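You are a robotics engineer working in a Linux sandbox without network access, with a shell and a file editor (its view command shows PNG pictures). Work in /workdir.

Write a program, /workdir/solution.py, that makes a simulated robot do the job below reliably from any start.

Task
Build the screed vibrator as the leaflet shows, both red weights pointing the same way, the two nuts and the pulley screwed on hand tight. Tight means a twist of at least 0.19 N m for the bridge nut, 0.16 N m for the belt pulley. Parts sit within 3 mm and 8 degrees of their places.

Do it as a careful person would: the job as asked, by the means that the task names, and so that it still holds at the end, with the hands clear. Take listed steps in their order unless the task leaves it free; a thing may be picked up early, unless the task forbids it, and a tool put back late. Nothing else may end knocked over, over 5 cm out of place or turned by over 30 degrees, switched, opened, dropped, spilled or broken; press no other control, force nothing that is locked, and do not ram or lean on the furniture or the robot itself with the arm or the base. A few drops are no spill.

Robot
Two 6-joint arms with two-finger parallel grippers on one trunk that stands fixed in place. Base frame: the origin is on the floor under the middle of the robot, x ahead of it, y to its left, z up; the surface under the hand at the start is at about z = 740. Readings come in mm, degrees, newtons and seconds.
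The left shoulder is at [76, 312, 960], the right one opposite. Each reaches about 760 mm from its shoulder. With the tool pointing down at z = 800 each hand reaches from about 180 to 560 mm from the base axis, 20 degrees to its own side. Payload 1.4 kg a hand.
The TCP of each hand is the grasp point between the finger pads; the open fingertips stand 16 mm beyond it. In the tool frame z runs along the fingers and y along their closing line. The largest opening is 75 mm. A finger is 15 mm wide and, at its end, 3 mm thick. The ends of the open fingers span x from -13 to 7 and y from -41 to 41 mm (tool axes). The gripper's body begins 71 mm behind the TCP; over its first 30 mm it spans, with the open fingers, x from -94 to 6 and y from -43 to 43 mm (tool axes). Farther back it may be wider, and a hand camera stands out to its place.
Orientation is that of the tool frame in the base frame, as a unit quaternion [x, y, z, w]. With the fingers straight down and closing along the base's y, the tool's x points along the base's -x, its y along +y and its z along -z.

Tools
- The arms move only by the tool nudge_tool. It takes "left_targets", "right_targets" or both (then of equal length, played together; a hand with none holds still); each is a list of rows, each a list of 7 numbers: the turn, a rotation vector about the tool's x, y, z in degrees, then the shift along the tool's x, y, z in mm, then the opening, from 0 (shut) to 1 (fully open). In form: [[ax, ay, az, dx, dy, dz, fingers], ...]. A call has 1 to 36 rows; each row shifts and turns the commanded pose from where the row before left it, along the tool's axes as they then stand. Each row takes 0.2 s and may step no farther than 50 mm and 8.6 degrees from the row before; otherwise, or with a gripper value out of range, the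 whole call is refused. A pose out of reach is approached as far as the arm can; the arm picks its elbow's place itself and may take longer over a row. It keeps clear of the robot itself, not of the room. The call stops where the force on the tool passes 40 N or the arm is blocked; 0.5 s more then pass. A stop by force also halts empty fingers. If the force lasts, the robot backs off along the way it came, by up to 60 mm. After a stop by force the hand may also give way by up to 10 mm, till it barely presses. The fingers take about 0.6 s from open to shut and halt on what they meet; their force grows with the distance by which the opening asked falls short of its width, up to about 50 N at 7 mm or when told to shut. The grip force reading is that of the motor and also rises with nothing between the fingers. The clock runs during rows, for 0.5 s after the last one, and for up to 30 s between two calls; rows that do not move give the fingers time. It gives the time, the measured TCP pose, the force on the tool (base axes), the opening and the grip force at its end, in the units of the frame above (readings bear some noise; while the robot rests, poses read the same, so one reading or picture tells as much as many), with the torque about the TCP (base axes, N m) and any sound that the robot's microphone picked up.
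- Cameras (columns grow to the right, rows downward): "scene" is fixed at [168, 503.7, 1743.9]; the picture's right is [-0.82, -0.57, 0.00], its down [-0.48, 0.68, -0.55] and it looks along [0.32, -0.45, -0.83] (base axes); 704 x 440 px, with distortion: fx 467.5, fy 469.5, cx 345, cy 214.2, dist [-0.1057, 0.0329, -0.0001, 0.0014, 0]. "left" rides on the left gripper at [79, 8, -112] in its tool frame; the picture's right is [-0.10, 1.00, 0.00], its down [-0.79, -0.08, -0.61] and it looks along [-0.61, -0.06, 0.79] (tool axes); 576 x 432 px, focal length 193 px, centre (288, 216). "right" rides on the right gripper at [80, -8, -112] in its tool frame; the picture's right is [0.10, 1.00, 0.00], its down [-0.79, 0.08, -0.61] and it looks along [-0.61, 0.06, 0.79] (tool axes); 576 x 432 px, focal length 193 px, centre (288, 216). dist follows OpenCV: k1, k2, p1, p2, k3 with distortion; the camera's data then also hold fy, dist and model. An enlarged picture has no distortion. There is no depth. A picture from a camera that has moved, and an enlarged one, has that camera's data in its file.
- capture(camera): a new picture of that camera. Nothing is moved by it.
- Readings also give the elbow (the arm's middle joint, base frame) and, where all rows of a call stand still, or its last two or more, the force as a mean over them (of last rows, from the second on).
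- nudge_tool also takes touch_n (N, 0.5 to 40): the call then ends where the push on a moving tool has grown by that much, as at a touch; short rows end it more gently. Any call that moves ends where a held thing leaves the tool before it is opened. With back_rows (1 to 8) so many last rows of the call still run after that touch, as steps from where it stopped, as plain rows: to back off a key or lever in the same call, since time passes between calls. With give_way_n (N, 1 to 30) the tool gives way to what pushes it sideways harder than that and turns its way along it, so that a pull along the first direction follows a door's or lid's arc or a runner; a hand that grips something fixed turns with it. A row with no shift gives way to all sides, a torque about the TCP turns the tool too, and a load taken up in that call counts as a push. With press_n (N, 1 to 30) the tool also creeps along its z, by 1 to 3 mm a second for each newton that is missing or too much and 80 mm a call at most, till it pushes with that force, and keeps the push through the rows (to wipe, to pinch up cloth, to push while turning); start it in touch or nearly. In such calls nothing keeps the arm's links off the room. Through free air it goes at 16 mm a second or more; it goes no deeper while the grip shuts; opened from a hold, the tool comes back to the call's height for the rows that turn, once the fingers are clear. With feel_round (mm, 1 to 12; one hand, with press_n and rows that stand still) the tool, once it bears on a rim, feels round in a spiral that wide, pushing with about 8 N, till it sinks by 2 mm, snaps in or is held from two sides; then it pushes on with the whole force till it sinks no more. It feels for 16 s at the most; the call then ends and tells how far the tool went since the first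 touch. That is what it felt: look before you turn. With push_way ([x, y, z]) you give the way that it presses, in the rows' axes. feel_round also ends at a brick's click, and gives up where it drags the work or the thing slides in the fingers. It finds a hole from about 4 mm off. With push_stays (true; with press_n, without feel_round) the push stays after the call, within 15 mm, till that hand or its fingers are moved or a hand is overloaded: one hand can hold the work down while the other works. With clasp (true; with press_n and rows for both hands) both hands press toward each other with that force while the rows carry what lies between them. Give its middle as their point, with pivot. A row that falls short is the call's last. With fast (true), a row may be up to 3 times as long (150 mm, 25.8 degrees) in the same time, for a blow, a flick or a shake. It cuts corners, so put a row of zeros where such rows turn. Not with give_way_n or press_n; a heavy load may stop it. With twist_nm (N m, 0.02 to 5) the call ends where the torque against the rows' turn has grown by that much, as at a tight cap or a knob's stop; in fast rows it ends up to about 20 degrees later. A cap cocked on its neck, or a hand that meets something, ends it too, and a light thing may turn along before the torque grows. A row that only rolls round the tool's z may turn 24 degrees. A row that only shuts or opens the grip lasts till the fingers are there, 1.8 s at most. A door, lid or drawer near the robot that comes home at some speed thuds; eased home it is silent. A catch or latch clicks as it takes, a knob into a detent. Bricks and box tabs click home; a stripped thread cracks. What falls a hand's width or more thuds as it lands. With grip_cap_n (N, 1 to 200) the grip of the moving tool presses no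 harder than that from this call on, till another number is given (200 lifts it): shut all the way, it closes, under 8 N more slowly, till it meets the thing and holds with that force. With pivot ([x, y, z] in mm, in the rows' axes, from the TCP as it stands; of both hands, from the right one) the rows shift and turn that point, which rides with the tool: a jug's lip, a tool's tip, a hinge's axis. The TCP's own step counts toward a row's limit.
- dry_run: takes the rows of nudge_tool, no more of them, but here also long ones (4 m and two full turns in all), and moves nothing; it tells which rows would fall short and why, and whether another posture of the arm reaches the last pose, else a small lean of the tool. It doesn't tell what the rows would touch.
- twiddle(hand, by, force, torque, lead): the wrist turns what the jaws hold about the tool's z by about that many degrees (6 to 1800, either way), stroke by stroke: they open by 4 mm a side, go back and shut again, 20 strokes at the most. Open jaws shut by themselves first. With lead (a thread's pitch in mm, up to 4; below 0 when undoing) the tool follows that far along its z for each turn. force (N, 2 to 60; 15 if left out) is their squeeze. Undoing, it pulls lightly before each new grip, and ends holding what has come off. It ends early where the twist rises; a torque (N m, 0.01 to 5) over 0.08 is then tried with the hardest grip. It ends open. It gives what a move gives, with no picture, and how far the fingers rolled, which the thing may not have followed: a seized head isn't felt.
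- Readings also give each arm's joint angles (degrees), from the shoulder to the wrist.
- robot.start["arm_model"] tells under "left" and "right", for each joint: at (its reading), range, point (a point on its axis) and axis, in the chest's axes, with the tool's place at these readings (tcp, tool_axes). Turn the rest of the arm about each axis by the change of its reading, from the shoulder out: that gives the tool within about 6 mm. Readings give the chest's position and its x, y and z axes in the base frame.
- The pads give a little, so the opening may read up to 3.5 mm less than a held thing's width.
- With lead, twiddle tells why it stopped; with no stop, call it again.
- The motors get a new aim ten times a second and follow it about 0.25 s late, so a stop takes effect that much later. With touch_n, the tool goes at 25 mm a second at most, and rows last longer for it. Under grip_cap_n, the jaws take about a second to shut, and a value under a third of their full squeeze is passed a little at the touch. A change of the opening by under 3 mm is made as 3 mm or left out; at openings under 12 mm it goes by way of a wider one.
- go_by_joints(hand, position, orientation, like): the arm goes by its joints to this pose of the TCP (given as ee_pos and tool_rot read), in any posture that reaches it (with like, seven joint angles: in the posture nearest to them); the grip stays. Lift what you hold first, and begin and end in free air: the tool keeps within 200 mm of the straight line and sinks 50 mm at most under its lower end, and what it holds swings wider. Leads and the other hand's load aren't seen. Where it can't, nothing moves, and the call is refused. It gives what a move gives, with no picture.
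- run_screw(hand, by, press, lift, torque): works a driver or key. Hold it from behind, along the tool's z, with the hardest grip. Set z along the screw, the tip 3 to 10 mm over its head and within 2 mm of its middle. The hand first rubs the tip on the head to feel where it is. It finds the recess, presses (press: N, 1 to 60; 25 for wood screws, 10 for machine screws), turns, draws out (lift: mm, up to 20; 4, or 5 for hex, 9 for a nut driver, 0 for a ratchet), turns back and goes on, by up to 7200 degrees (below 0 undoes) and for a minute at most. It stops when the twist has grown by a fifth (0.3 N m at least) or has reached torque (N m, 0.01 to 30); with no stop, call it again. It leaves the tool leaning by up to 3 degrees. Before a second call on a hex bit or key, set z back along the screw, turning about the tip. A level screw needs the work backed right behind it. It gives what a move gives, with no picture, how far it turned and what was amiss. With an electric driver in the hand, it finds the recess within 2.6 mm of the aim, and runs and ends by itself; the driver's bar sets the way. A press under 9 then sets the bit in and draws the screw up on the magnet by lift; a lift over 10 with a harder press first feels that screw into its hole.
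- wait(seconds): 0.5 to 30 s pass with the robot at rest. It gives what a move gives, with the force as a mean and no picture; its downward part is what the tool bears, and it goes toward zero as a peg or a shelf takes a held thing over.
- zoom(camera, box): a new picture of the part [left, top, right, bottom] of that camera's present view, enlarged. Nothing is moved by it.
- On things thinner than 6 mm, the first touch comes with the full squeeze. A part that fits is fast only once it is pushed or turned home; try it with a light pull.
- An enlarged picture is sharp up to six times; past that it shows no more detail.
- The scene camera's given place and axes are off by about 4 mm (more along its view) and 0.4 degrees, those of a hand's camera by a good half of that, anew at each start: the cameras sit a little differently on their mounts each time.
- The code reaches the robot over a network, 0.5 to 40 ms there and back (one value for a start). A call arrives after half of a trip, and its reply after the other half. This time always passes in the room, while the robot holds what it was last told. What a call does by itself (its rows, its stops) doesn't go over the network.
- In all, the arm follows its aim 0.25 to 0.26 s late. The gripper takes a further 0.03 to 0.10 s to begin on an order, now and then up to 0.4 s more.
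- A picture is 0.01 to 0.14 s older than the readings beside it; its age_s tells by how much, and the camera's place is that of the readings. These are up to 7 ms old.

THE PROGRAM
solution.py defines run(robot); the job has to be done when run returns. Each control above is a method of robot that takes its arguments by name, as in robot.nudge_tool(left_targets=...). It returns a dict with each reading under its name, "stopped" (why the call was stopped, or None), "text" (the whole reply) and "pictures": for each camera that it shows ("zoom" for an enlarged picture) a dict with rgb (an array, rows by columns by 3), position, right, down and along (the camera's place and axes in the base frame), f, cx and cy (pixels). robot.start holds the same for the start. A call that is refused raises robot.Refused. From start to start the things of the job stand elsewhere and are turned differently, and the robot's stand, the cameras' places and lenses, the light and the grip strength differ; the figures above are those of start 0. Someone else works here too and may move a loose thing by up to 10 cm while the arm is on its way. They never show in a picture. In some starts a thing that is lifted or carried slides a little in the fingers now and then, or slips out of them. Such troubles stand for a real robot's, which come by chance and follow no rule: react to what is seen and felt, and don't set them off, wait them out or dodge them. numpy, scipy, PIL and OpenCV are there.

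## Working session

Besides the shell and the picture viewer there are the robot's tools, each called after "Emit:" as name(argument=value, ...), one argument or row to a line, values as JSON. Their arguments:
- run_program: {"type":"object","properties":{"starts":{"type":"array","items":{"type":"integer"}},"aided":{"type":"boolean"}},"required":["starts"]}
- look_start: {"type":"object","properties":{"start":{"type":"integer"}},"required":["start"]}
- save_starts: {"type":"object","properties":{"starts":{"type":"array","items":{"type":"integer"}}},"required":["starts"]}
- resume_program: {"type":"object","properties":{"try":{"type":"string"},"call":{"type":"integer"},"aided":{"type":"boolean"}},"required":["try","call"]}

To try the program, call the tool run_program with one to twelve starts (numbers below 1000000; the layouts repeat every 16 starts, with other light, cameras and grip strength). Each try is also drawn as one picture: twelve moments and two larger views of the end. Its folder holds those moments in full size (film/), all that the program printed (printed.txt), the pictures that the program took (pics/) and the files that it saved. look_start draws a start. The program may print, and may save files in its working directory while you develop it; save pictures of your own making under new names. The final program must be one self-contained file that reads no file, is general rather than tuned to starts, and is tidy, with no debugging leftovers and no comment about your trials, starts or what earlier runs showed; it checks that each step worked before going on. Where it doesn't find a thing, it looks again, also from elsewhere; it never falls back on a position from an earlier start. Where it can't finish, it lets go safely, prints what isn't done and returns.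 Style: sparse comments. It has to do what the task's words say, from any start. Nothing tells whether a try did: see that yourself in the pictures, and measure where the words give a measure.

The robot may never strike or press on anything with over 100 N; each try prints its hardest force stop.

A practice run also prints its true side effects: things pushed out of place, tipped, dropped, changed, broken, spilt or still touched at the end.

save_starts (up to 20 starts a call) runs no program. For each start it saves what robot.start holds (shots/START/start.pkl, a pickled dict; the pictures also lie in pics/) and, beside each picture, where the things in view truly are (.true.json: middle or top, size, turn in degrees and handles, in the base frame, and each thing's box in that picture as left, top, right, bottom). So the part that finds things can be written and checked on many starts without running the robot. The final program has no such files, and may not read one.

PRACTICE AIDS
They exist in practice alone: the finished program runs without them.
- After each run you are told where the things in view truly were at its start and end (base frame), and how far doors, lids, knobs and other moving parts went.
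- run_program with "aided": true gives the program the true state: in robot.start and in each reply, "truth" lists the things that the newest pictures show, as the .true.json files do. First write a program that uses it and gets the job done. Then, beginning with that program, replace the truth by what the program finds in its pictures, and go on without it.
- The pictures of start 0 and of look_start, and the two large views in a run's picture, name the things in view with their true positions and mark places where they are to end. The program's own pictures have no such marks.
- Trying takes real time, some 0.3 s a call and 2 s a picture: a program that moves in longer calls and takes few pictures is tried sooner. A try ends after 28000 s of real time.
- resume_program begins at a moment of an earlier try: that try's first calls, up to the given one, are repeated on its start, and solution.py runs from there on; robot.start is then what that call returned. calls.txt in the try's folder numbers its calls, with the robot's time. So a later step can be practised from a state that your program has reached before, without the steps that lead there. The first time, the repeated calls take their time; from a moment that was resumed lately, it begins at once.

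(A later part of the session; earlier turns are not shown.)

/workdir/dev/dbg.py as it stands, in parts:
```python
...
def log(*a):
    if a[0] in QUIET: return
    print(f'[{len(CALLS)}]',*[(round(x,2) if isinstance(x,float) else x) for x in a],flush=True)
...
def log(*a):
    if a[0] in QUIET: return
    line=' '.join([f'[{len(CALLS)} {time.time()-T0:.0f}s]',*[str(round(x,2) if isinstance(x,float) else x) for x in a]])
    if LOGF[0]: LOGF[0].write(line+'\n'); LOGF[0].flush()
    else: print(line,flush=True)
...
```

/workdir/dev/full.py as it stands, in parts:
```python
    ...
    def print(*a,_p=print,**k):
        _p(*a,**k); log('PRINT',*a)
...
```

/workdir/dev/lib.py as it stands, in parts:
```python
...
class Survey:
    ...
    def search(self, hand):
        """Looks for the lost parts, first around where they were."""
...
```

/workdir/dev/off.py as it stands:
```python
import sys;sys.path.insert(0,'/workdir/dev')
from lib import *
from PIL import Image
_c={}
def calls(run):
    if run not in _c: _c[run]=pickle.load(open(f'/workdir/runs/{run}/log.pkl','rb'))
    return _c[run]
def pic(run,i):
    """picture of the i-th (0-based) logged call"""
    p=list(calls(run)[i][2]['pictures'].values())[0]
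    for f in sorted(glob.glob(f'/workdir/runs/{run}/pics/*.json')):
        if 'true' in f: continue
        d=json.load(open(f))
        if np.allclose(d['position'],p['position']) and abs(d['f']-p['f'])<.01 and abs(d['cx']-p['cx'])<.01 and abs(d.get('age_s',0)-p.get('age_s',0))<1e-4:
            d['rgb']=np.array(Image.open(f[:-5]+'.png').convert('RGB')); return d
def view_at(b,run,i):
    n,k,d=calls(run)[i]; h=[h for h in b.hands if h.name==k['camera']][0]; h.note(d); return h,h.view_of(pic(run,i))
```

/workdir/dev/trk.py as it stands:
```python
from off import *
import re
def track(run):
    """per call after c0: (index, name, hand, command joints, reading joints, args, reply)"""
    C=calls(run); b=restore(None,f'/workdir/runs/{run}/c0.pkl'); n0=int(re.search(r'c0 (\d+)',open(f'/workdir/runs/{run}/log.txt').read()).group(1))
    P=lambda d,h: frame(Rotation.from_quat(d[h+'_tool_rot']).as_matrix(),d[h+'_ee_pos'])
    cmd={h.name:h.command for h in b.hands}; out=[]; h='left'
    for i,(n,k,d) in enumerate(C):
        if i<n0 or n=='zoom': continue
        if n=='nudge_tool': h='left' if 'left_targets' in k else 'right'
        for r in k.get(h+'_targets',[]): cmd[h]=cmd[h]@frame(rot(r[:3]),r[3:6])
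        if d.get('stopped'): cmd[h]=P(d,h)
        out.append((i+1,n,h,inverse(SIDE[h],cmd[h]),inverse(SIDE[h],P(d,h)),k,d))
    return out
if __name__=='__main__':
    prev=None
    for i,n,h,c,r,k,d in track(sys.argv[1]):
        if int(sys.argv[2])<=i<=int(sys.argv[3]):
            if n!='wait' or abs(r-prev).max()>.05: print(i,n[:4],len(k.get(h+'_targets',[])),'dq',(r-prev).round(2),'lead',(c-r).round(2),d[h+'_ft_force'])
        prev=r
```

```bash
cd /workdir; for s in 17 20 21 31 19 26 28 32 34 38 41; do echo == $s; awk '/PRINT c5/,/PRINT c6/' runs/048_start$s/log.txt | grep "sink \|gauge \|\] shaft\|press " | awk '/press/{printf "%s ", $0; next}{print}' | sed 's/\[[0-9]* [0-9]*s\] //g; s/press //g; s/  */ /g' | cut -c1-330; done
```

```text
== 17
shaft 0.82 0.45 [0. 0. 0.] [ 3.38 -0.06 0. ] top [-0.09 -5.59] yaw -95.8
sink upper bearing 0 4 [ 4.87 2.83 21.15] [ 3.47 1.87 22.08] [ 0.96 -1.07 -0.3 ]
sink upper bearing 3 4 [ 3.47 1.87 22.08] [ 0.06 -0.95 17.41] [0.16 0.07 1.85]
shaft 0.74 0.27 [0. 0. 0.01] [ 3.25 -0.02 0. ] top [-0.03 -5.38] yaw -95.8
gauge upper bearing 0.79 0.99 [-0.5 -0.51 17.32] [ 0.33 -0.49 -0. ]
6.4 [ 0.85 0.73 115.03] [-4.2 -2.1 3.6] 14.4 [ 2.43 0.22 110.98] [ 1.6 1.7 13.2] 22.4 [ 1.65 -0.36 107.17] [ 0.6 1.7 21.1] 32.0 [ 7.94 3.35 99.31] [6.4 1.7 4.3] 12.8 [ 8.39 2.16 95.01] [ 6.2 3.1 15.7] 0 [ 8.74 3.7 99.31] [11.7 5.6 5.3] shaft 0.53 0.24 [-0. -0. 0.03] [ 3.5 0.7 -0. ] top [ 1.15 -5.81] yaw -95.78
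gauge upper bearing 0.85 0.82 [-0.46 -0.77 0.75] [-0.51 -0.01 0. ]
== 20
shaft 0.82 0.51 [0. 0. 0.01] [-1.65 -2.61 -0. ] top [-4.32 2.73] yaw 29.51
sink upper bearing 0 4 [ 4.22 -1.97 18.08] [ 3.01 -3.21 18.42] [-0.72 -0.8 0.25]
shaft 0.76 0.33 [0. 0. 0.01] [-1.49 -2.52 -0. ] top [-4.18 2.47] yaw 29.54
gauge upper bearing 0.78 1.0 [-0.14 0.02 18.45] [-3.81 -3.48 0.18]
6.4 [ 6.7 -3.49 114.18] [-2.4 1. 4.5] 14.4 [ 6.62 -1.71 112.28] [-4. 2.2 13. ] 22.4 [ 6.09 -1.14 110.18] [-2.2 -0.9 21.5] 32.0 [ 3. 1.15 99.7 ] [-2.7 0.2 30.8] 12.8 [ 6.35 -1.5 109.88] [-5.6 2. 13. ] 0 [ 7.05 -2.74 113.09] [-2.9 2. -0.2] shaft 0.71 0.16 [-0. 0. 0.02] [-0.87 -0.91 0. ] top [-1.51 1.45] yaw 29.55
gauge upper bearing 0.79 0.96 [ 0.06 0.17 13.18] [ 5.89 1.39 -0.24]
7.2 [ -2.42 1.91 112.58] [-1.1 0.8 6.6] 16.2 [ -3.75 4.43 108.59] [-2.8 0.9 14. ] 25.2 [-3.88 4.78 95.28] [-0.6 -0.9 20. ] 36.0 [-6.75 6.79 85.54] [-3.4 -0.1 35.5] 14.4 [-2.88 4.09 96.5 ] [-2.7 -0.4 16.8] 0 [ -2.46 2.17 100. ] [ 1.1 -1.7 1.5] shaft 0.66 0.21 [0. 0. 0.02] [-0.69 -0.72 -0. ] top [-1.2 1.14] yaw 29.55
gauge upper bearing 0.82 0.82 [ 0.47 -0.8 -0.95] [-0.25 -0.23 0. ]
== 21
shaft 0.73 0.53 [ 0. -0. 0.05] [ 5.65 -0.31 0. ] top [-0.51 -9.36] yaw -90.41
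sink upper bearing 0 4 [ 2.08 5.01 18.08] [ 1.63 5.04 17.64] [ 1.4 -0.21 0.17]
shaft 0.55 0.3 [ 0. -0. 0.02] [5.38 0.37 0. ] top [ 0.62 -8.92] yaw -90.39
gauge upper bearing 0.73 1.0 [-0.47 -0.54 18.52] [ 6.01 -2.09 -0.11]
6.4 [ -0.41 -1.16 117.89] [-2.3 0.3 5. ] 14.4 [ 1.56 -0.93 114.42] [-0.2 0.3 10.7] 22.4 [ 5.44 0.24 112.69] [-1.9 -1. 19. ] 32.0 [ 2.19 2.99 105.72] [-2.5 -2.5 30.4] 12.8 [ 5.82 0.1 111.91] [-3.9 -1.1 15.3] 0 [ 6.2 -1.02 113.62] [-0.8 -0.8 0.1] shaft 0.6 0.16 [ 0. -0. 0.02] [ 3.69 -0.09 -0. ] top [-0.15 -6.12] yaw -90.39
gauge upper bearing 0.76 0.97 [-0.55 -0.51 14.52] [-5.16 5.16 -0. ]
7.2 [ -4.07 2.6 114.08] [-0.5 -0.5 7.6] 16.2 [ -5.19 4.99 110.33] [-0.6 -0.3 14.3] 25.2 [ -6.32 5.96 108.71] [-0.7 -1.3 23.5] 36.0 [-8.8 8.24 92.37] [-1.4 -1.4 28.5] 14.4 [-4.57 5.21 98.26] [-3. -1.3 15.1] 0 [-4.28 3.77 99.89] [-0.9 -0.4 1.7] shaft 0.66 0.22 [ 0. -0. 0.03] [ 3.59 -0.06 -0. ] top [-0.11 -5.94] yaw -90.39
gauge upper bearing 0.83 0.83 [-0.57 -0.35 0.76] [ 0.63 0. -0. ]
== 31
shaft 0.94 0.33 [-0. -0. 0.] [ 1.83 -3.75 0. ] top [-6.21 -3.04] yaw -24.32
sink upper bearing 0 4 [ 0.17 -1.24 18.28] [-0.77 -1.55 18.79] [-0.3 -0.09 -0.07]
shaft 0.41 0.34 [-0. 0. -0.] [ 2.07 -3.78 0. ] top [-6.26 -3.43] yaw -24.39
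gauge upper bearing 0.82 1.0 [-0.4 -0.4 19.02] [-0.59 0.49 -0. ]
6.4 [ -0.16 0.25 116.39] [0.3 0. 4.9] 14.4 [ -0.21 1.99 113.52] [ 1. -0.7 10.3] 22.4 [ -1.72 3.34 103.27] [ 0. -0.6 15.1] 32.0 [-4.63 4.64 91.99] [-5. -2. 29.8] 12.8 [-0.48 3.05 98.29] [-4.1 -2.4 17.4] 0 [ -0.2 1.96 100.3 ] [-2.4 -1.4 1. ] shaft 0.51 0.21 [-0. -0. 0.02] [ 1.96 -3.56 0. ] top [-5.89 -3.25] yaw -24.45
gauge upper bearing 0.84 0.82 [-0.35 0.56 0.66] [0.44 0.09 0. ]
== 19
shaft 0.68 0.47 [-0. 0. 0.04] [-1.19 -4.04 0. ] top [-6.69 1.97] yaw 23.82
sink upper bearing 0 4 [ 5.76 0.87 22.12] [ 6.16 0.94 22.81] [ 0.11 -1.36 0.25]
sink upper bearing 3 4 [ 6.16 0.94 22.81] [-3.37 1.72 17.86] [0.41 1.09 2.91]
shaft 0.5 0.3 [-0. 0. 0.03] [-1.49 -3.83 0. ] top [-6.35 2.48] yaw 23.87
gauge upper bearing 0.68 0.95 [-0.08 -0.02 16.03] [0.24 0.14 0. ]
6.4 [ -1.23 0.42 115.72] [-1.4 -1.3 3.9] 14.4 [ 0.36 0.24 112.22] [-2.5 -0.9 11.5] 22.4 [ 1.5 -1.16 109.56] [-1.7 0.4 19.9] 32.0 [-3.08 -3.26 87.33] [-2.8 0.8 27. ] 12.8 [ 1.25 -1.56 96.88] [-4.9 -1.5 13. ] 0 [ 1.6 -0.42 100.98] [-0.1 0. 2. ] shaft 0.62 0.15 [ 0. -0. -0.] [-1.43 -2.84 -0. ] top [-4.71 2.36] yaw 23.91
gauge upper bearing 0.78 0.82 [ 0.07 -0.44 0.28] [-0.25 -0.08 -0. ]
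== 26
shaft 0.83 0.5 [-0. 0. 0.01] [ 1.29 2.58 -0. ] top [ 4.27 -2.13] yaw 37.43
sink upper bearing 0 4 [ 1.15 1.4 18.76] [ 1.53 1.62 18.83] [ 0.78 -0.3 -0.1 ]
shaft 0.67 0.31 [0. 0. 0.03] [ 1.7 3.79 -0. ] top [ 6.28 -2.81] yaw 37.48
gauge upper bearing 0.68 1.0 [ 0.13 -1.03 19.78] [ 0.86 -0.19 0. ]
6.4 [ 1.15 2.72 115.7 ] [-5.2 2.2 5.6] 14.4 [ -2.46 1.16 112.93] [-1.2 -0.8 12.1] 22.4 [ -6.83 -2.16 108.53] [ 3.1 -1.8 19. ] 32.0 [-8.97 -2.91 92.6 ] [ 3.6 -1.7 29.1] 12.8 [-3.58 0.33 98.25] [-0.6 -1.1 14.3] 0 [-1.31 1.59 99.67] [ 1.4 -0.2 1.2] shaft 0.39 0.27 [ 0. -0. 0.03] [ 1.78 3.84 -0. ] top [ 6.36 -2.94] yaw 37.54
gauge upper bearing 0.86 0.82 [-0.22 -0.13 -0.19] [0.11 0.3 0. ]
== 28
shaft 0.68 0.47 [-0. -0. 0.05] [ 3.11 -3.52 0. ] top [-5.84 -5.15] yaw -37.38
sink upper bearing 0 4 [ 3.77 0.92 21.48] [ 1.96 -0.8 22.37] [ 0.39 -0.38 -0.1 ]
sink upper bearing 3 4 [ 1.96 -0.8 22.37] [-2.59 0.86 16.88] [0.06 1.1 2.6 ]
shaft 0.55 0.28 [ 0. -0. 0.] [ 2.41 -3.91 0. ] top [-6.48 -4. ] yaw -37.46
gauge upper bearing 0.78 0.98 [-1.04 -0.03 16.79] [ 0.56 1.34 -0. ]
6.4 [ -4.19 0.13 116.78] [-2.9 -0.7 5.4] 14.4 [ 0.45 -0.55 113.5 ] [-2.4 -1.6 12.1] 22.4 [ 0.43 -1.86 111.24] [-3.4 -0.9 20.4] 32.0 [-3.37 -4.88 89.33] [-5. -1.4 31. ] 12.8 [ 0.59 -1.97 98.48] [-3.3 -1.8 14.3] 0 [ 1.33 0.2 100.74] [-0.4 0.5 0.7] shaft 0.68 0.16 [-0. -0. 0.03] [ 2.03 -2.75 0. ] top [-4.55 -3.36] yaw -37.51
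gauge upper bearing 0.86 0.82 [ 0.12 -0.46 0.37] [-0.17 -0.05 -0. ]
== 32
shaft 0.89 0.5 [-0. -0. 0.04] [-1.83 -3.05 -0. ] top [-5.06 3.03] yaw 33.44
sink upper bearing 0 4 [ 1.76 0.64 19.06] [ 2.24 0.66 19.27] [ 0.47 -0.91 0.04]
sink upper bearing 3 9.5 [ 2.24 0.66 19.27] [ 2.84 2.34 14.62] [ 0.89 -0.84 2.75]
shaft 0.54 0.3 [ 0. -0. 0.01] [-1.88 -2.78 -0. ] top [-4.6 3.11] yaw 33.48
gauge upper bearing 0.78 0.97 [-0.23 0.01 14.92] [ 2.49 -3.59 0.13]
6.4 [ 3.85 -2.38 113.66] [ 2.5 -1.1 7.1] 14.4 [ 5.63 -0.9 110.17] [ 0.4 0.7 12.7] 22.4 [ 5.1 -0.16 108.17] [-2.6 -0.2 20. ] 32.0 [ 2.24 2.18 96.93] [-2.3 -0.5 29.3] 12.8 [ 5.44 -0.44 107.24] [-6.1 2. 13.5] 0 [ 6.07 -1.67 111.24] [-7.1 4.3 0.7] shaft 0.89 0.14 [-0. 0. 0.03] [-1.88 -3. -0. ] top [-4.97 3.12] yaw 33.53
gauge upper bearing 0.69 0.95 [ 0.03 0.12 10.93] [-0.22 2.29 0. ]
7.2 [ -1.49 1.39 109.84] [-1.8 1. 5.9] 16.2 [ -1.45 2.71 107.85] [ 0.2 -0.3 15.7] 25.2 [-2.8 3.96 95.12] [-0.2 -1.4 20.7] 36.0 [-5.41 5.76 86.01] [-3.7 -0.5 35.6] 14.4 [-1.56 3.09 96.52] [-2.8 0. 16. ] 0 [ -1.76 -0.24 100.01] [-1.4 0.4 3.3] shaft 0.82 0.16 [-0. 0. 0.04] [-1.99 -2.82 0. ] top [-4.67 3.3 ] yaw 33.58
gauge upper bearing 0.85 0.82 [0. 0.12 0.03] [-0.13 -0.22 -0. ]
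== 34
shaft 0.84 0.44 [ 0. -0. 0.03] [-2.12 -3.3 0. ] top [-5.46 3.51] yaw 35.74
sink upper bearing 0 4 [ 4.78 2.95 16.67] [ 5.05 3.27 16.03] [ 0.83 -0.88 -0. ]
shaft 0.54 0.29 [-0. 0. 0.02] [-2.05 -3.23 0. ] top [-5.36 3.39] yaw 35.8
gauge upper bearing 0.75 1.0 [-0.01 -0.31 17.62] [ 3.25 -4.32 0.17]
6.4 [ 5.08 -0.41 114.88] [1.1 0. 5.4] 14.4 [ 5.77 0.44 112.28] [ 0.3 -0.8 15. ] 22.4 [ 5.19 0.95 110.49] [-4.3 0.1 20. ] 32.0 [ 1.28 1.6 101.81] [-6.1 0.2 29.3] 12.8 [ 5.7 1.01 110.88] [-2.8 -0.2 14.7] 0 [ 6.84 0.07 113.28] [-1.5 0.1 1.6] shaft 0.78 0.15 [-0. 0. 0.02] [-2.11 -3.23 -0. ] top [-5.35 3.5 ] yaw 35.85
gauge upper bearing 0.76 0.97 [-0.46 -0.17 14.28] [-3.3 5.95 0.17]
7.2 [ -4.17 -0.07 113.66] [-2.7 -0.7 6.9] 16.2 [ -6.47 1.67 109.57] [ 3.3 -1.1 14. ] 25.2 [ -8.19 2.08 106.48] [-1.8 -1.3 24.7] 36.0 [-5.41 2.23 87.63] [-3.5 -1. 31.1] 14.4 [ 0.38 1.57 96.6 ] [-3.9 0. 17.6] 0 [ 1.32 0.96 99.69] [-0.5 -0.1 2.8] shaft 0.67 0.16 [-0. 0. 0.02] [-1.24 -1.98 0. ] top [-3.29 2.06] yaw 35.88
gauge upper bearing 0.82 0.82 [ 0.5 0.34 -0.6 ] [0.14 0.01 0. ]
== 38
shaft 0.72 0.47 [-0. -0. 0.03] [3.86 1.17 0. ] top [ 1.93 -6.39] yaw -89.75
sink upper bearing 0 4 [ 4.97 0.46 22.68] [ 4.63 2.43 22.02] [ 0.69 -1.19 0.63]
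sink upper bearing 3 4 [ 4.63 2.43 22.02] [-2.83 1.3 17.74] [0.29 0.77 3.37]
shaft 0.58 0.29 [ 0. -0. 0.02] [4.26 0.52 0. ] top [ 0.86 -7.06] yaw -89.73
gauge upper bearing 0.77 0.98 [-1.1 -0.05 17.29] [0.77 0.66 0. ]
6.4 [ -1.37 0.95 116.17] [-2.6 -0.5 5.8] 14.4 [ 0.99 0.56 112.99] [-1.5 -0.1 12.1] 22.4 [ 2.19 -0.21 110.69] [-2.2 -1.1 19.9] 32.0 [ 4.27 1.95 100.08] [ 0. -0.6 2. ] 12.8 [ 4.76 1.19 97.09] [ 3.3 1.4 15.6] 0 [ 5.45 1.99 99.4 ] [-0.4 0.2 4.3] shaft 0.7 0.18 [-0. -0. 0.03] [ 3.25 0.33 -0. ] top [ 0.54 -5.39] yaw -89.72
gauge upper bearing 0.83 0.82 [ 0.07 -0.03 -0.12] [ 0.11 -0.15 0. ]
== 41
shaft 0.69 0.48 [-0. 0. 0.05] [-1.23 -4.09 -0. ] top [-6.78 2.04] yaw 24.74
sink upper bearing 0 4 [ 3.99 2.53 22.01] [ 3.99 2.89 22.61] [ 0.47 -1.28 0.88]
sink upper bearing 3 4 [ 3.99 2.89 22.61] [-4.07 1.09 17.57] [0.19 1.02 3.24]
shaft 0.6 0.3 [0. 0. 0.01] [-1.9 -3.66 -0. ] top [-6.05 3.15] yaw 24.8
gauge upper bearing 0.71 0.95 [-1.35 0.14 16.92] [ 0.73 0.74 -0. ]
6.4 [ -0.89 1.91 115.49] [-2.5 -2.2 4.9] 14.4 [ 2.72 0.33 111.98] [-1.8 -1.6 12.8] 22.4 [ 2.59 -0.47 109.69] [-1.2 -0.5 20.6] 32.0 [ 3.24 0.86 99.73] [-0.1 0. 2.8] 12.8 [ 2.86 -0.42 96.74] [ 2.5 1. 16.3] 0 [ 3.27 0.63 99.43] [1.8 1. 4.1] shaft 0.55 0.19 [-0. 0. 0.03] [-1.18 -2.92 0. ] top [-4.84 1.96] yaw 24.83
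gauge upper bearing 0.8 0.82 [ 0.43 0.36 -0.36] [ 0.62 -0.3 0. ]
```

```bash
cd /workdir; echo 30; awk '/PRINT c0/,/not found/' runs/048_start30/log.txt | grep -v "blob\|orient" | head -22 | cut -c1-200; echo 32;  awk '/PRINT c7/,/PRINT c8/' runs/048_start32/log.txt | grep -v "orient\|swinging" | cut -c1-150 | awk 'NR>12' | grep -n "stroke\|gauge\|PRINT\|sink" | cut -c1-140
```

```text
30
[106 233s] PRINT c0 106
[106 233s] DONE 0 survey
[106 234s] plan bearing [485.77 364.76] left fit 21.31 gap 7.0 tilt 22.0 to [523.05  45.1 ] 0.0
[110 239s] sight bearing 13 0.78 1.0 [-0.71 -1.05 -2.38]
[115 242s] sight bearing 6 0.75 1.0 [-0.02 -0.71  0.01]
[127 248s] grip error [0.36 0.13 1.27] [-0.03 -0.14  0.18]
[131 252s] held bearing 0.77 0.93 [-0.1  -0.2   0.49] [ 0.03 -0.33  0.  ] 38.8
[135 258s] held bearing 0.74 0.93 [-0.06  0.    0.02] [-0.13  0.07  0.  ] 38.8
[138 262s] aim [-0.87 -2.28 -1.22] [ 0.07 -0.25  0.03]
[139 264s] stopped left stopped in row 10 (left hand): the held thing left the tool; the commanded pose is now the measured one
[139 264s] PRINT lower bearing: the bearing slipped out
[144 269s] swinging 0.0 0.16
[176 302s] swinging 0.58 0.15
[193 317s] swinging 0.1 0.16
[195 318s] clutter 24
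[223 354s] swinging 0.95 0.11
[228 357s] clutter 44
[253 382s] swinging 0.32 0.16
[260 388s] swinging 0.28 0.2
[264 391s] swinging 0.0 0.16
[269 394s] clutter 43
[287 418s] swinging 0.81 0.3
32
2:[778 1097s] sink first nut 0 4 [ 0.25  0.15 10.88] [ 0.65 -0.05 11.62] [ 0.72 -3.49 -1.35]
3:[779 1103s] stroke first nut 120 118.89 False torque 0.07 [-0.8 -1.4  3.1] 23.2
4:[784 1109s] gauge first nut 0.82 1.0 [-0.93  0.61 10.74] [-0.34  0.3   0.31]
8:[794 1115s] gauge first nut 0.84 1.0 [-0.92  0.55 10.68] [-0.38  0.47  0.3 ]
9:[796 1119s] stroke first nut 119.98 118.8 False torque 0.09 [-2.9 -2.1  2.8] 22.9
13:[809 1131s] gauge first nut 0.89 1.0 [-0.84  0.05 10.63] [ 0.08 -0.23 -0.34]
14:[811 1136s] stroke first nut 121.57 119.59 False torque 0.09 [-1.6 -0.1  2.1] 23.2
17:[820 1145s] gauge first nut 0.81 1.0 [ 0.47 -0.49  9.87] [0.29 0.24 0.49]
18:[822 1150s] stroke first nut 121.66 120.48 False torque 0.15 [-10.1  -7.5   0. ] 22.9
20:[828 1156s] gauge first nut 0.88 1.0 [-0.43  0.61  8.87] [-0.4   0.29 -0.54]
22:[832 1163s] stroke first nut 121.59 120.1 False torque 0.08 [-0.9 -0.5  2.2] 23.2
25:[842 1174s] gauge first nut 0.92 1.0 [-0.83  0.05  8.67] [ 0.19 -0.22 -0.04]
26:[844 1181s] stroke first nut 121.12 119.23 False torque 0.09 [-0.9 -1.8  2.7] 23.2
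29:[853 1191s] gauge first nut 0.87 1.0 [ 0.61 -0.1   7.66] [ 0.41  0.31 -0.18]
30:[855 1197s] stroke first nut 121.93 120.77 False torque 0.07 [-3.6 -1.7  1.8] 22.9
32:[861 1205s] gauge first nut 0.94 1.0 [0.02 0.63 7.15] [-0.42  0.12  0.79]
33:[863 1212s] stroke first nut 120.58 119.03 False torque 0.04 [-0.2  1.1  2.6] 22.9
35:[869 1220s] gauge first nut 0.89 1.0 [-0.49 -0.43  6.4 ] [ 0.04 -0.42 -1.  ]
36:[871 1226s] stroke first nut 122.68 121.18 False torque 0.09 [-1.1 -0.6  3.2] 22.9
39:[880 1237s] gauge first nut 0.85 1.0 [ 0.47 -0.48  5.9 ] [0.26 0.25 0.81]
40:[882 1244s] stroke first nut 120.35 118.57 False torque 0.05 [-2.3 -0.2  1.8] 23.2
43:[892 1255s] gauge first nut 0.73 1.0 [-0.94  0.55  4.66] [-0.41  0.41 -0.59]
48:[902 1266s] stroke first nut 122.8 120.39 False torque 0.07 [-2.4  0.6  0.7] 23.2
50:[909 1275s] gauge first nut 0.72 1.0 [-0.65 -0.1   4.61] [ 0.15 -0.42  0.42]
51:[911 1281s] stroke first nut 121.47 119.86 False torque 0.05 [-2.1 -1.2  4.3] 23.2
58:[931 1304s] PRINT first nut: the hand does not come to rest at its aim
59:[941 1315s] gauge first nut 0.74 1.0 [ 0.1  -0.54  4.02] [ 0.17  0.19 -0.46]
65:[957 1331s] PRINT first nut: the hand does not come to rest at its aim
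66:[968 1340s] gauge first nut 0.82 1.0 [ 0.11 -0.62  4.13] [ 0.21  0.24 -0.5 ]
72:[985 1360s] PRINT first nut: the hand does not come to rest at its aim
73:[995 1370s] gauge first nut 0.81 1.0 [ 0.9  -0.01  3.5 ] [ 0.22 -0.12 -1.11]
79:[1013 1393s] PRINT first nut: the hand does not come to rest at its aim
80:[1024 1401s] gauge first nut 0.8 1.0 [ 0.96 -0.08  3.53] [ 0.27 -0.1  -1.16]
86:[1041 1416s] PRINT first nut: the hand does not come to rest at its aim
87:[1051 1427s] gauge first nut 0.83 1.0 [ 0.94 -0.07  3.46] [ 0.32 -0.07 -0.08]
93:[1066 1440s] PRINT first nut: the hand does not come to rest at its aim
94:[1077 1450s] gauge first nut 0.81 1.0 [-0.02 -0.91  4.1 ] [ 0.11  0.29 -0.26]
100:[1094 1464s] gauge first nut 0.82 1.0 [ 0.05 -1.    4.1 ] [ 0.17  0.24 -0.19]
101:[1096 1473s] stroke first nut 133.65 130.49 False torque 0.07 [-0.3  1.4  2.3] 23.2
106:[1112 1492s] gauge first nut 0.75 1.0 [0.94 0.65 3.53] [-0.4  -0.21  0.56]
107:[1114 1500s] stroke first nut 123.13 119.6 False torque 0.11 [-1.7 -0.5  2.7] 23.2
111:[1127 1515s] gauge first nut 0.64 1.0 [-0.5  -0.47  2.39] [ 0.04 -0.26 -0.26]
112:[1129 1525s] stroke first nut 123.64 120.08 False torque 0.08 [-1.2 -1.4  1.9] 23.2
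114:[1135 1534s] gauge first nut 0.69 1.0 [0.83 0.08 1.56] [ 0.28  0.   -0.43]
118:[1144 1542s] stroke first nut 123.41 4.39 True torque 0.06 [3.4 1.8 2.3] 23.2
119:[1148 1546s] PRINT c8 1148
```

```bash
cd /workdir; cat > dev/t21.py <<'E'
import re,glob,sys
for d in sorted(sum((glob.glob(f'/workdir/runs/{r}_start*') for r in sys.argv[1:]),[])):
    for name in ('first nut','second nut'):
        out=[];g=None
        for l in open(d+'/log.txt'):
            if m:=re.search(r'gauge '+name+r' \S+ \S+ \[\s*\S+\s+\S+\s+(\S+?)\s*\]',l): g=m.group(1)
            if m:=re.search(r'stroke '+name+r' (\S+) (\S+) (\w+) torque (\S+)',l): out.append(f'{g}:{float(m.group(2)):.0f}{"S" if m.group(3)=="True" else ""}({m.group(4)})')
        if out: print(d[-11:],name[0],len(out),[o for o in out[:-4] if 'S' in o],*out[-4:])
E
python3 dev/t21.py 047 048; sed -n '/^\[9[1-5][0-9] /p' runs/048_start32/log.txt | cut -c1-130 | head -40
```

```text
047_start16 f 19 [] 2.13:120(0.08) 1.19:120(0.03) 0.83:119(0.11) -0.17:11S(0.36)
047_start16 s 19 [] 1.67:120(0.01) 0.66:120(0.04) 0.5:120(0.08) -0.08:8S(0.39)
047_start18 f 19 [] 1.65:120(0.03) 1.15:121(0.07) 0.41:119(0.06) -0.1:10S(0.28)
047_start18 s 19 [] 2.34:120(0.02) 1.73:120(0.09) 0.46:120(0.08) 0.28:11S(0.36)
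047_start22 f 19 [] 1.68:121(0.09) 1.08:120(0.08) 0.45:119(0.15) -0.11:8S(0.25)
047_start22 s 19 [] 2.35:119(0.12) 1.67:120(0.12) 0.55:120(0.18) -0.04:12S(0.43)
047_start23 f 19 [] 1.7:120(0.17) 1.07:120(0.1) 0.36:120(0.08) -0.28:8S(0.4)
047_start23 s 19 [] 2.17:120(0.0) 1.18:121(0.02) 0.96:119(0.06) 0.4:10S(0.34)
047_start24 f 19 [] 2.06:119(0.11) 1.14:120(0.06) 0.48:120(0.09) -0.59:11S(0.36)
047_start24 s 19 [] 2.14:120(0.07) 1.45:120(-0.04) 0.96:121(0.1) -0.09:8S(0.36)
047_start25 f 19 [] 2.19:119(0.05) 1.12:120(0.07) 0.95:120(0.08) -0.14:8S(0.34)
047_start25 s 19 [] 1.62:120(0.07) 1.04:121(0.2) 0.45:119(0.13) -0.23:12S(0.41)
047_start27 f 19 [] 2.18:119(0.07) 1.51:121(0.01) 0.42:119(0.02) 0.28:10S(0.36)
047_start27 s 19 [] 1.:120(0.05) 0.89:120(-0.04) 0.25:121(0.15) -0.85:9S(0.58)
047_start29 f 19 [] 2.17:120(0.05) 1.:119(0.05) 0.41:121(0.08) -0.22:6S(0.29)
047_start29 s 19 [] 1.71:119(0.12) 1.05:122(0.06) 0.47:119(0.12) -0.02:11S(0.39)
047_start31 f 19 [] 1.12:120(0.02) 1.43:119(0.08) 0.47:121(0.04) -0.16:9S(0.27)
048_start17 f 20 [] 1.59:119(0.05) 0.49:120(0.07) 0.02:17S(0.65) -0.16:1S(0.59)
048_start17 s 37 [] 1.05:60(0.13) 1.06:60(0.13) 0.5:60(0.09) 0.54:9S(0.51)
048_start19 f 19 [] 2.23:120(0.08) 1.52:122(0.16) 0.4:119(0.09) 0.28:11S(0.41)
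048_start19 s 20 [] 0.98:120(0.05) -0.18:120(0.06) -0.27:13S(0.38) -0.11:1S(0.37)
048_start20 f 19 [] 1.81:119(0.11) 0.96:120(0.09) 0.27:120(0.28) -0.19:6S(0.32)
048_start20 s 19 [] 1.7:120(0.07) 1.07:120(0.05) 0.5:119(0.12) 0.32:8S(0.48)
048_start21 f 19 [] 1.54:119(0.08) 0.94:120(0.05) 0.37:120(0.11) 0.08:9S(0.27)
048_start21 s 19 [] 1.83:121(0.12) 1.18:119(0.15) 0.48:120(0.1) -0.21:11S(0.45)
048_start26 f 19 [] 1.72:121(0.04) 0.7:119(0.09) 0.48:121(0.08) -0.08:9S(0.39)
048_start26 s 19 [] 2.12:120(0.05) 1.04:121(0.08) 0.79:119(0.09) 0.3:9S(0.28)
048_start28 f 19 [] 1.73:120(0.06) 1.54:120(0.06) 0.93:119(0.1) 0.38:5S(0.42)
048_start28 s 20 ['5.86:101S(0.18)'] 1.46:125(0.05) 0.38:115(0.18) -0.25:12S(0.5) -0.14:3S(0.83)
048_start32 f 16 [] 4.1:130(0.07) 3.53:120(0.11) 2.39:120(0.08) 1.56:4S(0.06)
048_start32 s 19 [] 1.77:120(0.05) 1.46:119(0.03) 0.87:120(0.06) 0.22:8S(0.32)
048_start34 f 19 [] 2.22:120(0.05) 1.16:120(0.12) 0.46:118(0.15) -0.22:11S(0.49)
048_start34 s 19 [] 1.73:121(0.01) 0.91:119(0.05) 0.38:120(0.06) -0.23:10S(0.52)
048_start38 f 20 [] 1.04:119(0.2) 0.24:121(0.1) -0.13:13S(0.49) -0.13:1S(0.4)
048_start38 s 19 [] 2.15:119(0.11) 1.69:120(0.01) 0.93:120(0.07) -0.14:11S(0.45)
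[911 1281s] stroke first nut 121.47 119.86 False torque 0.05 [-2.1 -1.2  4.3] 23.2
[912 1282s] REACH ["right hand out of reach, approached as far as the arm can: row 1 (row 1: the arm can't take that pose from thi
[916 1289s] orient 0.83 0.69 [-0.47  0.25  0.21] [0.03 0.02 0.  ]
[916 1289s] aim [-0.16 -0.46  0.64] [-0.61  2.55 -1.72]
[918 1292s] swinging 1.64 0.2
[920 1294s] orient 0.82 0.6 [-0.44  0.3  -0.2 ] [-0.05  0.01  0.1 ]
[920 1294s] aim [7.78 4.65 8.43] [ 0.42 -0.7   0.05]
[922 1297s] swinging 2.32 0.34
[924 1298s] orient 0.84 0.67 [-0.44  0.67  0.08] [0.02 0.   0.06]
[924 1298s] aim [ 5.04  2.8  -3.01] [-0.28  0.89 -0.05]
[927 1301s] orient 0.8 0.63 [ 0.27 -0.74 -0.34] [-0.06  0.   -0.05]
[927 1301s] aim [ 7.81  3.78 -0.33] [-0.18  0.23  0.24]
[929 1303s] swinging 0.51 0.19
[931 1304s] orient 0.8 0.61 [ 0.31 -0.62 -0.1 ] [ 0.04  0.01 -0.05]
[931 1304s] aim [9.72 3.79 2.23] [-0.18  0.46 -0.02]
[931 1304s] PRINT first nut: the hand does not come to rest at its aim
[937 1313s] orient 0.88 0.75 [-1.96  0.65 -0.18] [ 0.35 -0.2   0.29]
[940 1314s] orient 0.84 0.71 [ 1.28 -1.08  0.52] [ 0.   -0.07 -0.12]
[941 1315s] gauge first nut 0.74 1.0 [ 0.1  -0.54  4.02] [ 0.17  0.19 -0.46]
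[944 1318s] orient 0.83 0.62 [-0.11 -0.4  -0.14] [ 0.11  0.08 -0.03]
[944 1318s] aim [10.3   4.56 -0.2 ] [ 0.37  0.65 -0.14]
[947 1321s] orient 0.83 0.63 [-0.01  0.42  0.5 ] [-0.05 -0.03  0.07]
[947 1321s] aim [7.8 4.3 4.8] [ 0.14 -0.35  0.04]
[949 1324s] swinging 0.14 0.16
[951 1325s] orient 0.81 0.61 [-0.78  0.75 -0.38] [0.04 0.05 0.01]
[951 1325s] aim [9.77 5.67 7.91] [ 0.65 -1.32 -0.15]
[954 1328s] orient 0.86 0.69 [ 0.64 -0.24  0.35] [ 0.02 -0.04  0.01]
[954 1328s] aim [ 4.14  1.56 -2.59] [-0.58  1.09  0.19]
[957 1331s] orient 0.82 0.64 [-0.41  0.04 -0.4 ] [-0.03  0.04  0.03]
[957 1331s] aim [ 8.05  3.57 -1.45] [-0.23  0.47  0.29]
[957 1331s] PRINT first nut: the hand does not come to rest at its aim
```

```bash
cd /workdir; grep REACH runs/048_start32/log.txt | cut -c1-260 | head -5; cd dev; python3 - <<'E'
from trk import *
for i,n,h,c,r,k,d in track('048_start32'):
    if 903<=i<=948 and n!='wait': print(i,len(k.get(h+'_targets',[])),'cmd',c.round(1),'rd',r.round(1),d[h+'_ft_force'],d[h+'_opening'])
E
grep -c REACH ../runs/048_start*/log.txt
```

```text
[720 1048s] REACH ["right hand out of reach, approached as far as the arm can: row 1 (row 1: the arm can't take that pose from this posture; short by 0.0 mm and 3.0 degrees)"]
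[912 1282s] REACH ["right hand out of reach, approached as far as the arm can: row 1 (row 1: the arm can't take that pose from this posture; short by 0.0 mm and 3.0 degrees)"]
903 2 cmd [36.1 52.6 54.3 55.  23.7 54.8] rd [36.1 48.7 61.9 47.9 24.3 53.6] [-2.0, -1.1, 0.8] 46.2
904 17 cmd [ 25.9  58.6  40.9  66.4 -30.6 -69.3] rd [ 25.8  53.5  52.8  58.2 -30.7 -69.4] [-5.2, -2.3, -0.3] 46.2
905 11 cmd [ 26.8  66.4  23.   77.5 -28.3 -70.7] rd [ 26.6  58.3  42.2  66.1 -28.8 -70.8] [-7.1, -3.7, -0.9] 46.2
910 2 cmd [ 26.8  66.4  23.   77.5 -28.3 -70.7] rd [ 26.5  58.3  41.9  66.4 -28.8 -70.9] [-3.9, -2.1, 1.1] 22.9
911 17 cmd [36.  51.2 56.3 53.5 23.  54.2] rd [36.1 47.1 64.1 45.7 23.4 52.4] [-2.1, -1.2, 4.3] 23.2
912 2 cmd [36.  51.2 56.3 53.5 23.  54.2] rd [36.2 46.9 64.1 45.6 23.7 52.5] [0.4, -0.8, 0.3] 46.2
913 17 cmd [ 25.6  59.5  37.8  69.7 -31.5 -69.5] rd [ 25.5  51.1  56.1  56.9 -31.7 -71.4] [-10.4, -2.8, -1.2] 46.2
914 11 cmd [ 26.8  66.6  22.5  78.  -28.6 -71.6] rd [ 26.7  54.8  48.8  61.3 -28.8 -73.4] [4.7, 2.1, 1.2] 46.2
917 10 cmd [ 26.6  70.   17.   83.  -28.9 -69.8] rd [ 26.4  56.   47.9  63.6 -29.  -71.5] [13.7, 5.5, 1.9] 46.2
921 11 cmd [ 26.7  68.3  17.9  81.8 -29.  -69.7] rd [ 26.6  54.5  48.9  62.8 -29.  -71.7] [2.3, 0.8, -0.9] 46.2
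925 10 cmd [ 26.7  65.7  24.5  78.7 -29.1 -69.7] rd [ 26.6  54.1  49.9  62.4 -29.  -71.3] [1.1, 0.2, -0.7] 46.2
928 10 cmd [ 26.7  62.8  31.   75.1 -29.1 -69.6] rd [ 26.7  53.3  52.   61.  -28.9 -71.4] [0.6, 0.3, 0.1] 46.2
932 6 cmd [ 26.7  53.3  52.   60.9 -28.9 -71.5] rd [ 26.5  47.8  64.6  49.8 -29.1 -73.4] [2.9, 2.1, 1.7] 46.2
933 2 cmd [ 26.7  53.3  52.   60.9 -28.9 -71.5] rd [ 26.5  47.6  65.4  49.7 -29.  -73.4] [-1.7, -0.3, -0.1] 55.2
934 8 cmd [ 26.6  56.2  35.7  74.3 -29.  -71.6] rd [ 26.4  46.7  57.5  59.6 -29.  -73.4] [-1.4, -1.2, -2.0] 55.2
935 3 cmd [ 27.   56.4  37.9  69.1 -27.2 -63. ] rd [ 26.7  47.5  57.   55.8 -27.5 -65. ] [-3.2, -1.7, 0.2] 46.2
938 2 cmd [ 26.8  46.9  55.8  57.  -27.2 -63.6] rd [ 26.6  41.7  69.3  46.6 -27.5 -65.3] [3.8, 1.8, 0.2] 46.2
942 11 cmd [ 26.8  63.3  28.9  76.5 -28.5 -69.3] rd [ 26.8  52.9  52.   61.2 -28.4 -71.1] [4.2, 2.6, 0.6] 46.2
945 10 cmd [ 26.6  68.3  19.6  81.2 -29.1 -69.3] rd [ 26.5  55.1  48.9  62.9 -28.9 -71.1] [2.8, 1.7, 0.2] 46.2
948 10 cmd [ 26.7  70.5  16.9  83.6 -29.1 -69.3] rd [ 26.6  56.   48.   64.1 -29.  -71.1] [-4.2, -1.1, -1.3] 46.2
../runs/048_start17/log.txt:0
../runs/048_start19/log.txt:0
../runs/048_start20/log.txt:0
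../runs/048_start21/log.txt:0
../runs/048_start26/log.txt:31
../runs/048_start28/log.txt:1
../runs/048_start30/log.txt:0
../runs/048_start31/log.txt:0
../runs/048_start32/log.txt:2
../runs/048_start34/log.txt:0
../runs/048_start38/log.txt:0
../runs/048_start41/log.txt:0
```

```bash
cd /workdir; ls; wc -l src/*.py dev/*.py | tail -60; cat build.py
```

```text
build.py
dev
mont.py
pics
runs
shots
solution.py
src
src_047
start0
v
   146 src/c_vision.py
   228 src/d_hand.py
   255 src/e_bench.py
   192 src/f_survey.py
   231 src/g_plan.py
   201 src/h_skills.py
   472 src/i_job.py
     7 dev/c.py
    34 dev/cal0.py
     7 dev/calls.py
    15 dev/cam0.py
    14 dev/data.py
    88 dev/dbg.py
    21 dev/e1.py
    17 dev/e2.py
    33 dev/e3.py
    24 dev/e4.py
     5 dev/ed.py
    29 dev/err1.py
    33 dev/explib.py
    19 dev/fing0.py
    32 dev/fing1.py
    55 dev/fitbase.py
    47 dev/fitparts.py
    14 dev/full.py
    73 dev/kin.py
    20 dev/kin0.py
  2288 dev/lib.py
    16 dev/m1.py
    20 dev/m2.py
    11 dev/m3.py
    22 dev/m4.py
    96 dev/m5.py
    10 dev/m6.py
    17 dev/off.py
    23 dev/stiff.py
    20 dev/t1.py
    19 dev/t10.py
    23 dev/t11.py
     3 dev/t12.py
    20 dev/t13.py
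     9 dev/t14.py
     7 dev/t15.py
     5 dev/t16.py
    13 dev/t17.py
     7 dev/t18.py
    48 dev/t2.py
    26 dev/t20.py
     8 dev/t21.py
    14 dev/t3.py
     9 dev/t4.py
    15 dev/t5.py
    18 dev/t6.py
     7 dev/t7.py
     7 dev/t8.py
    19 dev/t9.py
    20 dev/trk.py
   177 dev/vis.py
    78 dev/x.py
  5862 total
#!/usr/bin/env python3
"""build.py [main]  : dev build with dev/<main>.py appended;  build.py final : strip #DBG"""
import sys,glob,re,os
os.chdir('/workdir')
src=''.join(open(f).read() for f in sorted(glob.glob('src/*.py')))
mode=sys.argv[1] if len(sys.argv)>1 else 'lib'
open('dev/lib.py','w').write(src+open('dev/dbg.py').read())
if mode=='final':
    src=''.join(l for l in src.splitlines(True) if '#DBG' not in l).rstrip()+'\n'
    open('solution.py','w').write(src)
elif mode!='lib':
    open('solution.py','w').write(src+open('dev/dbg.py').read()+open(f'dev/{mode}.py').read())
```

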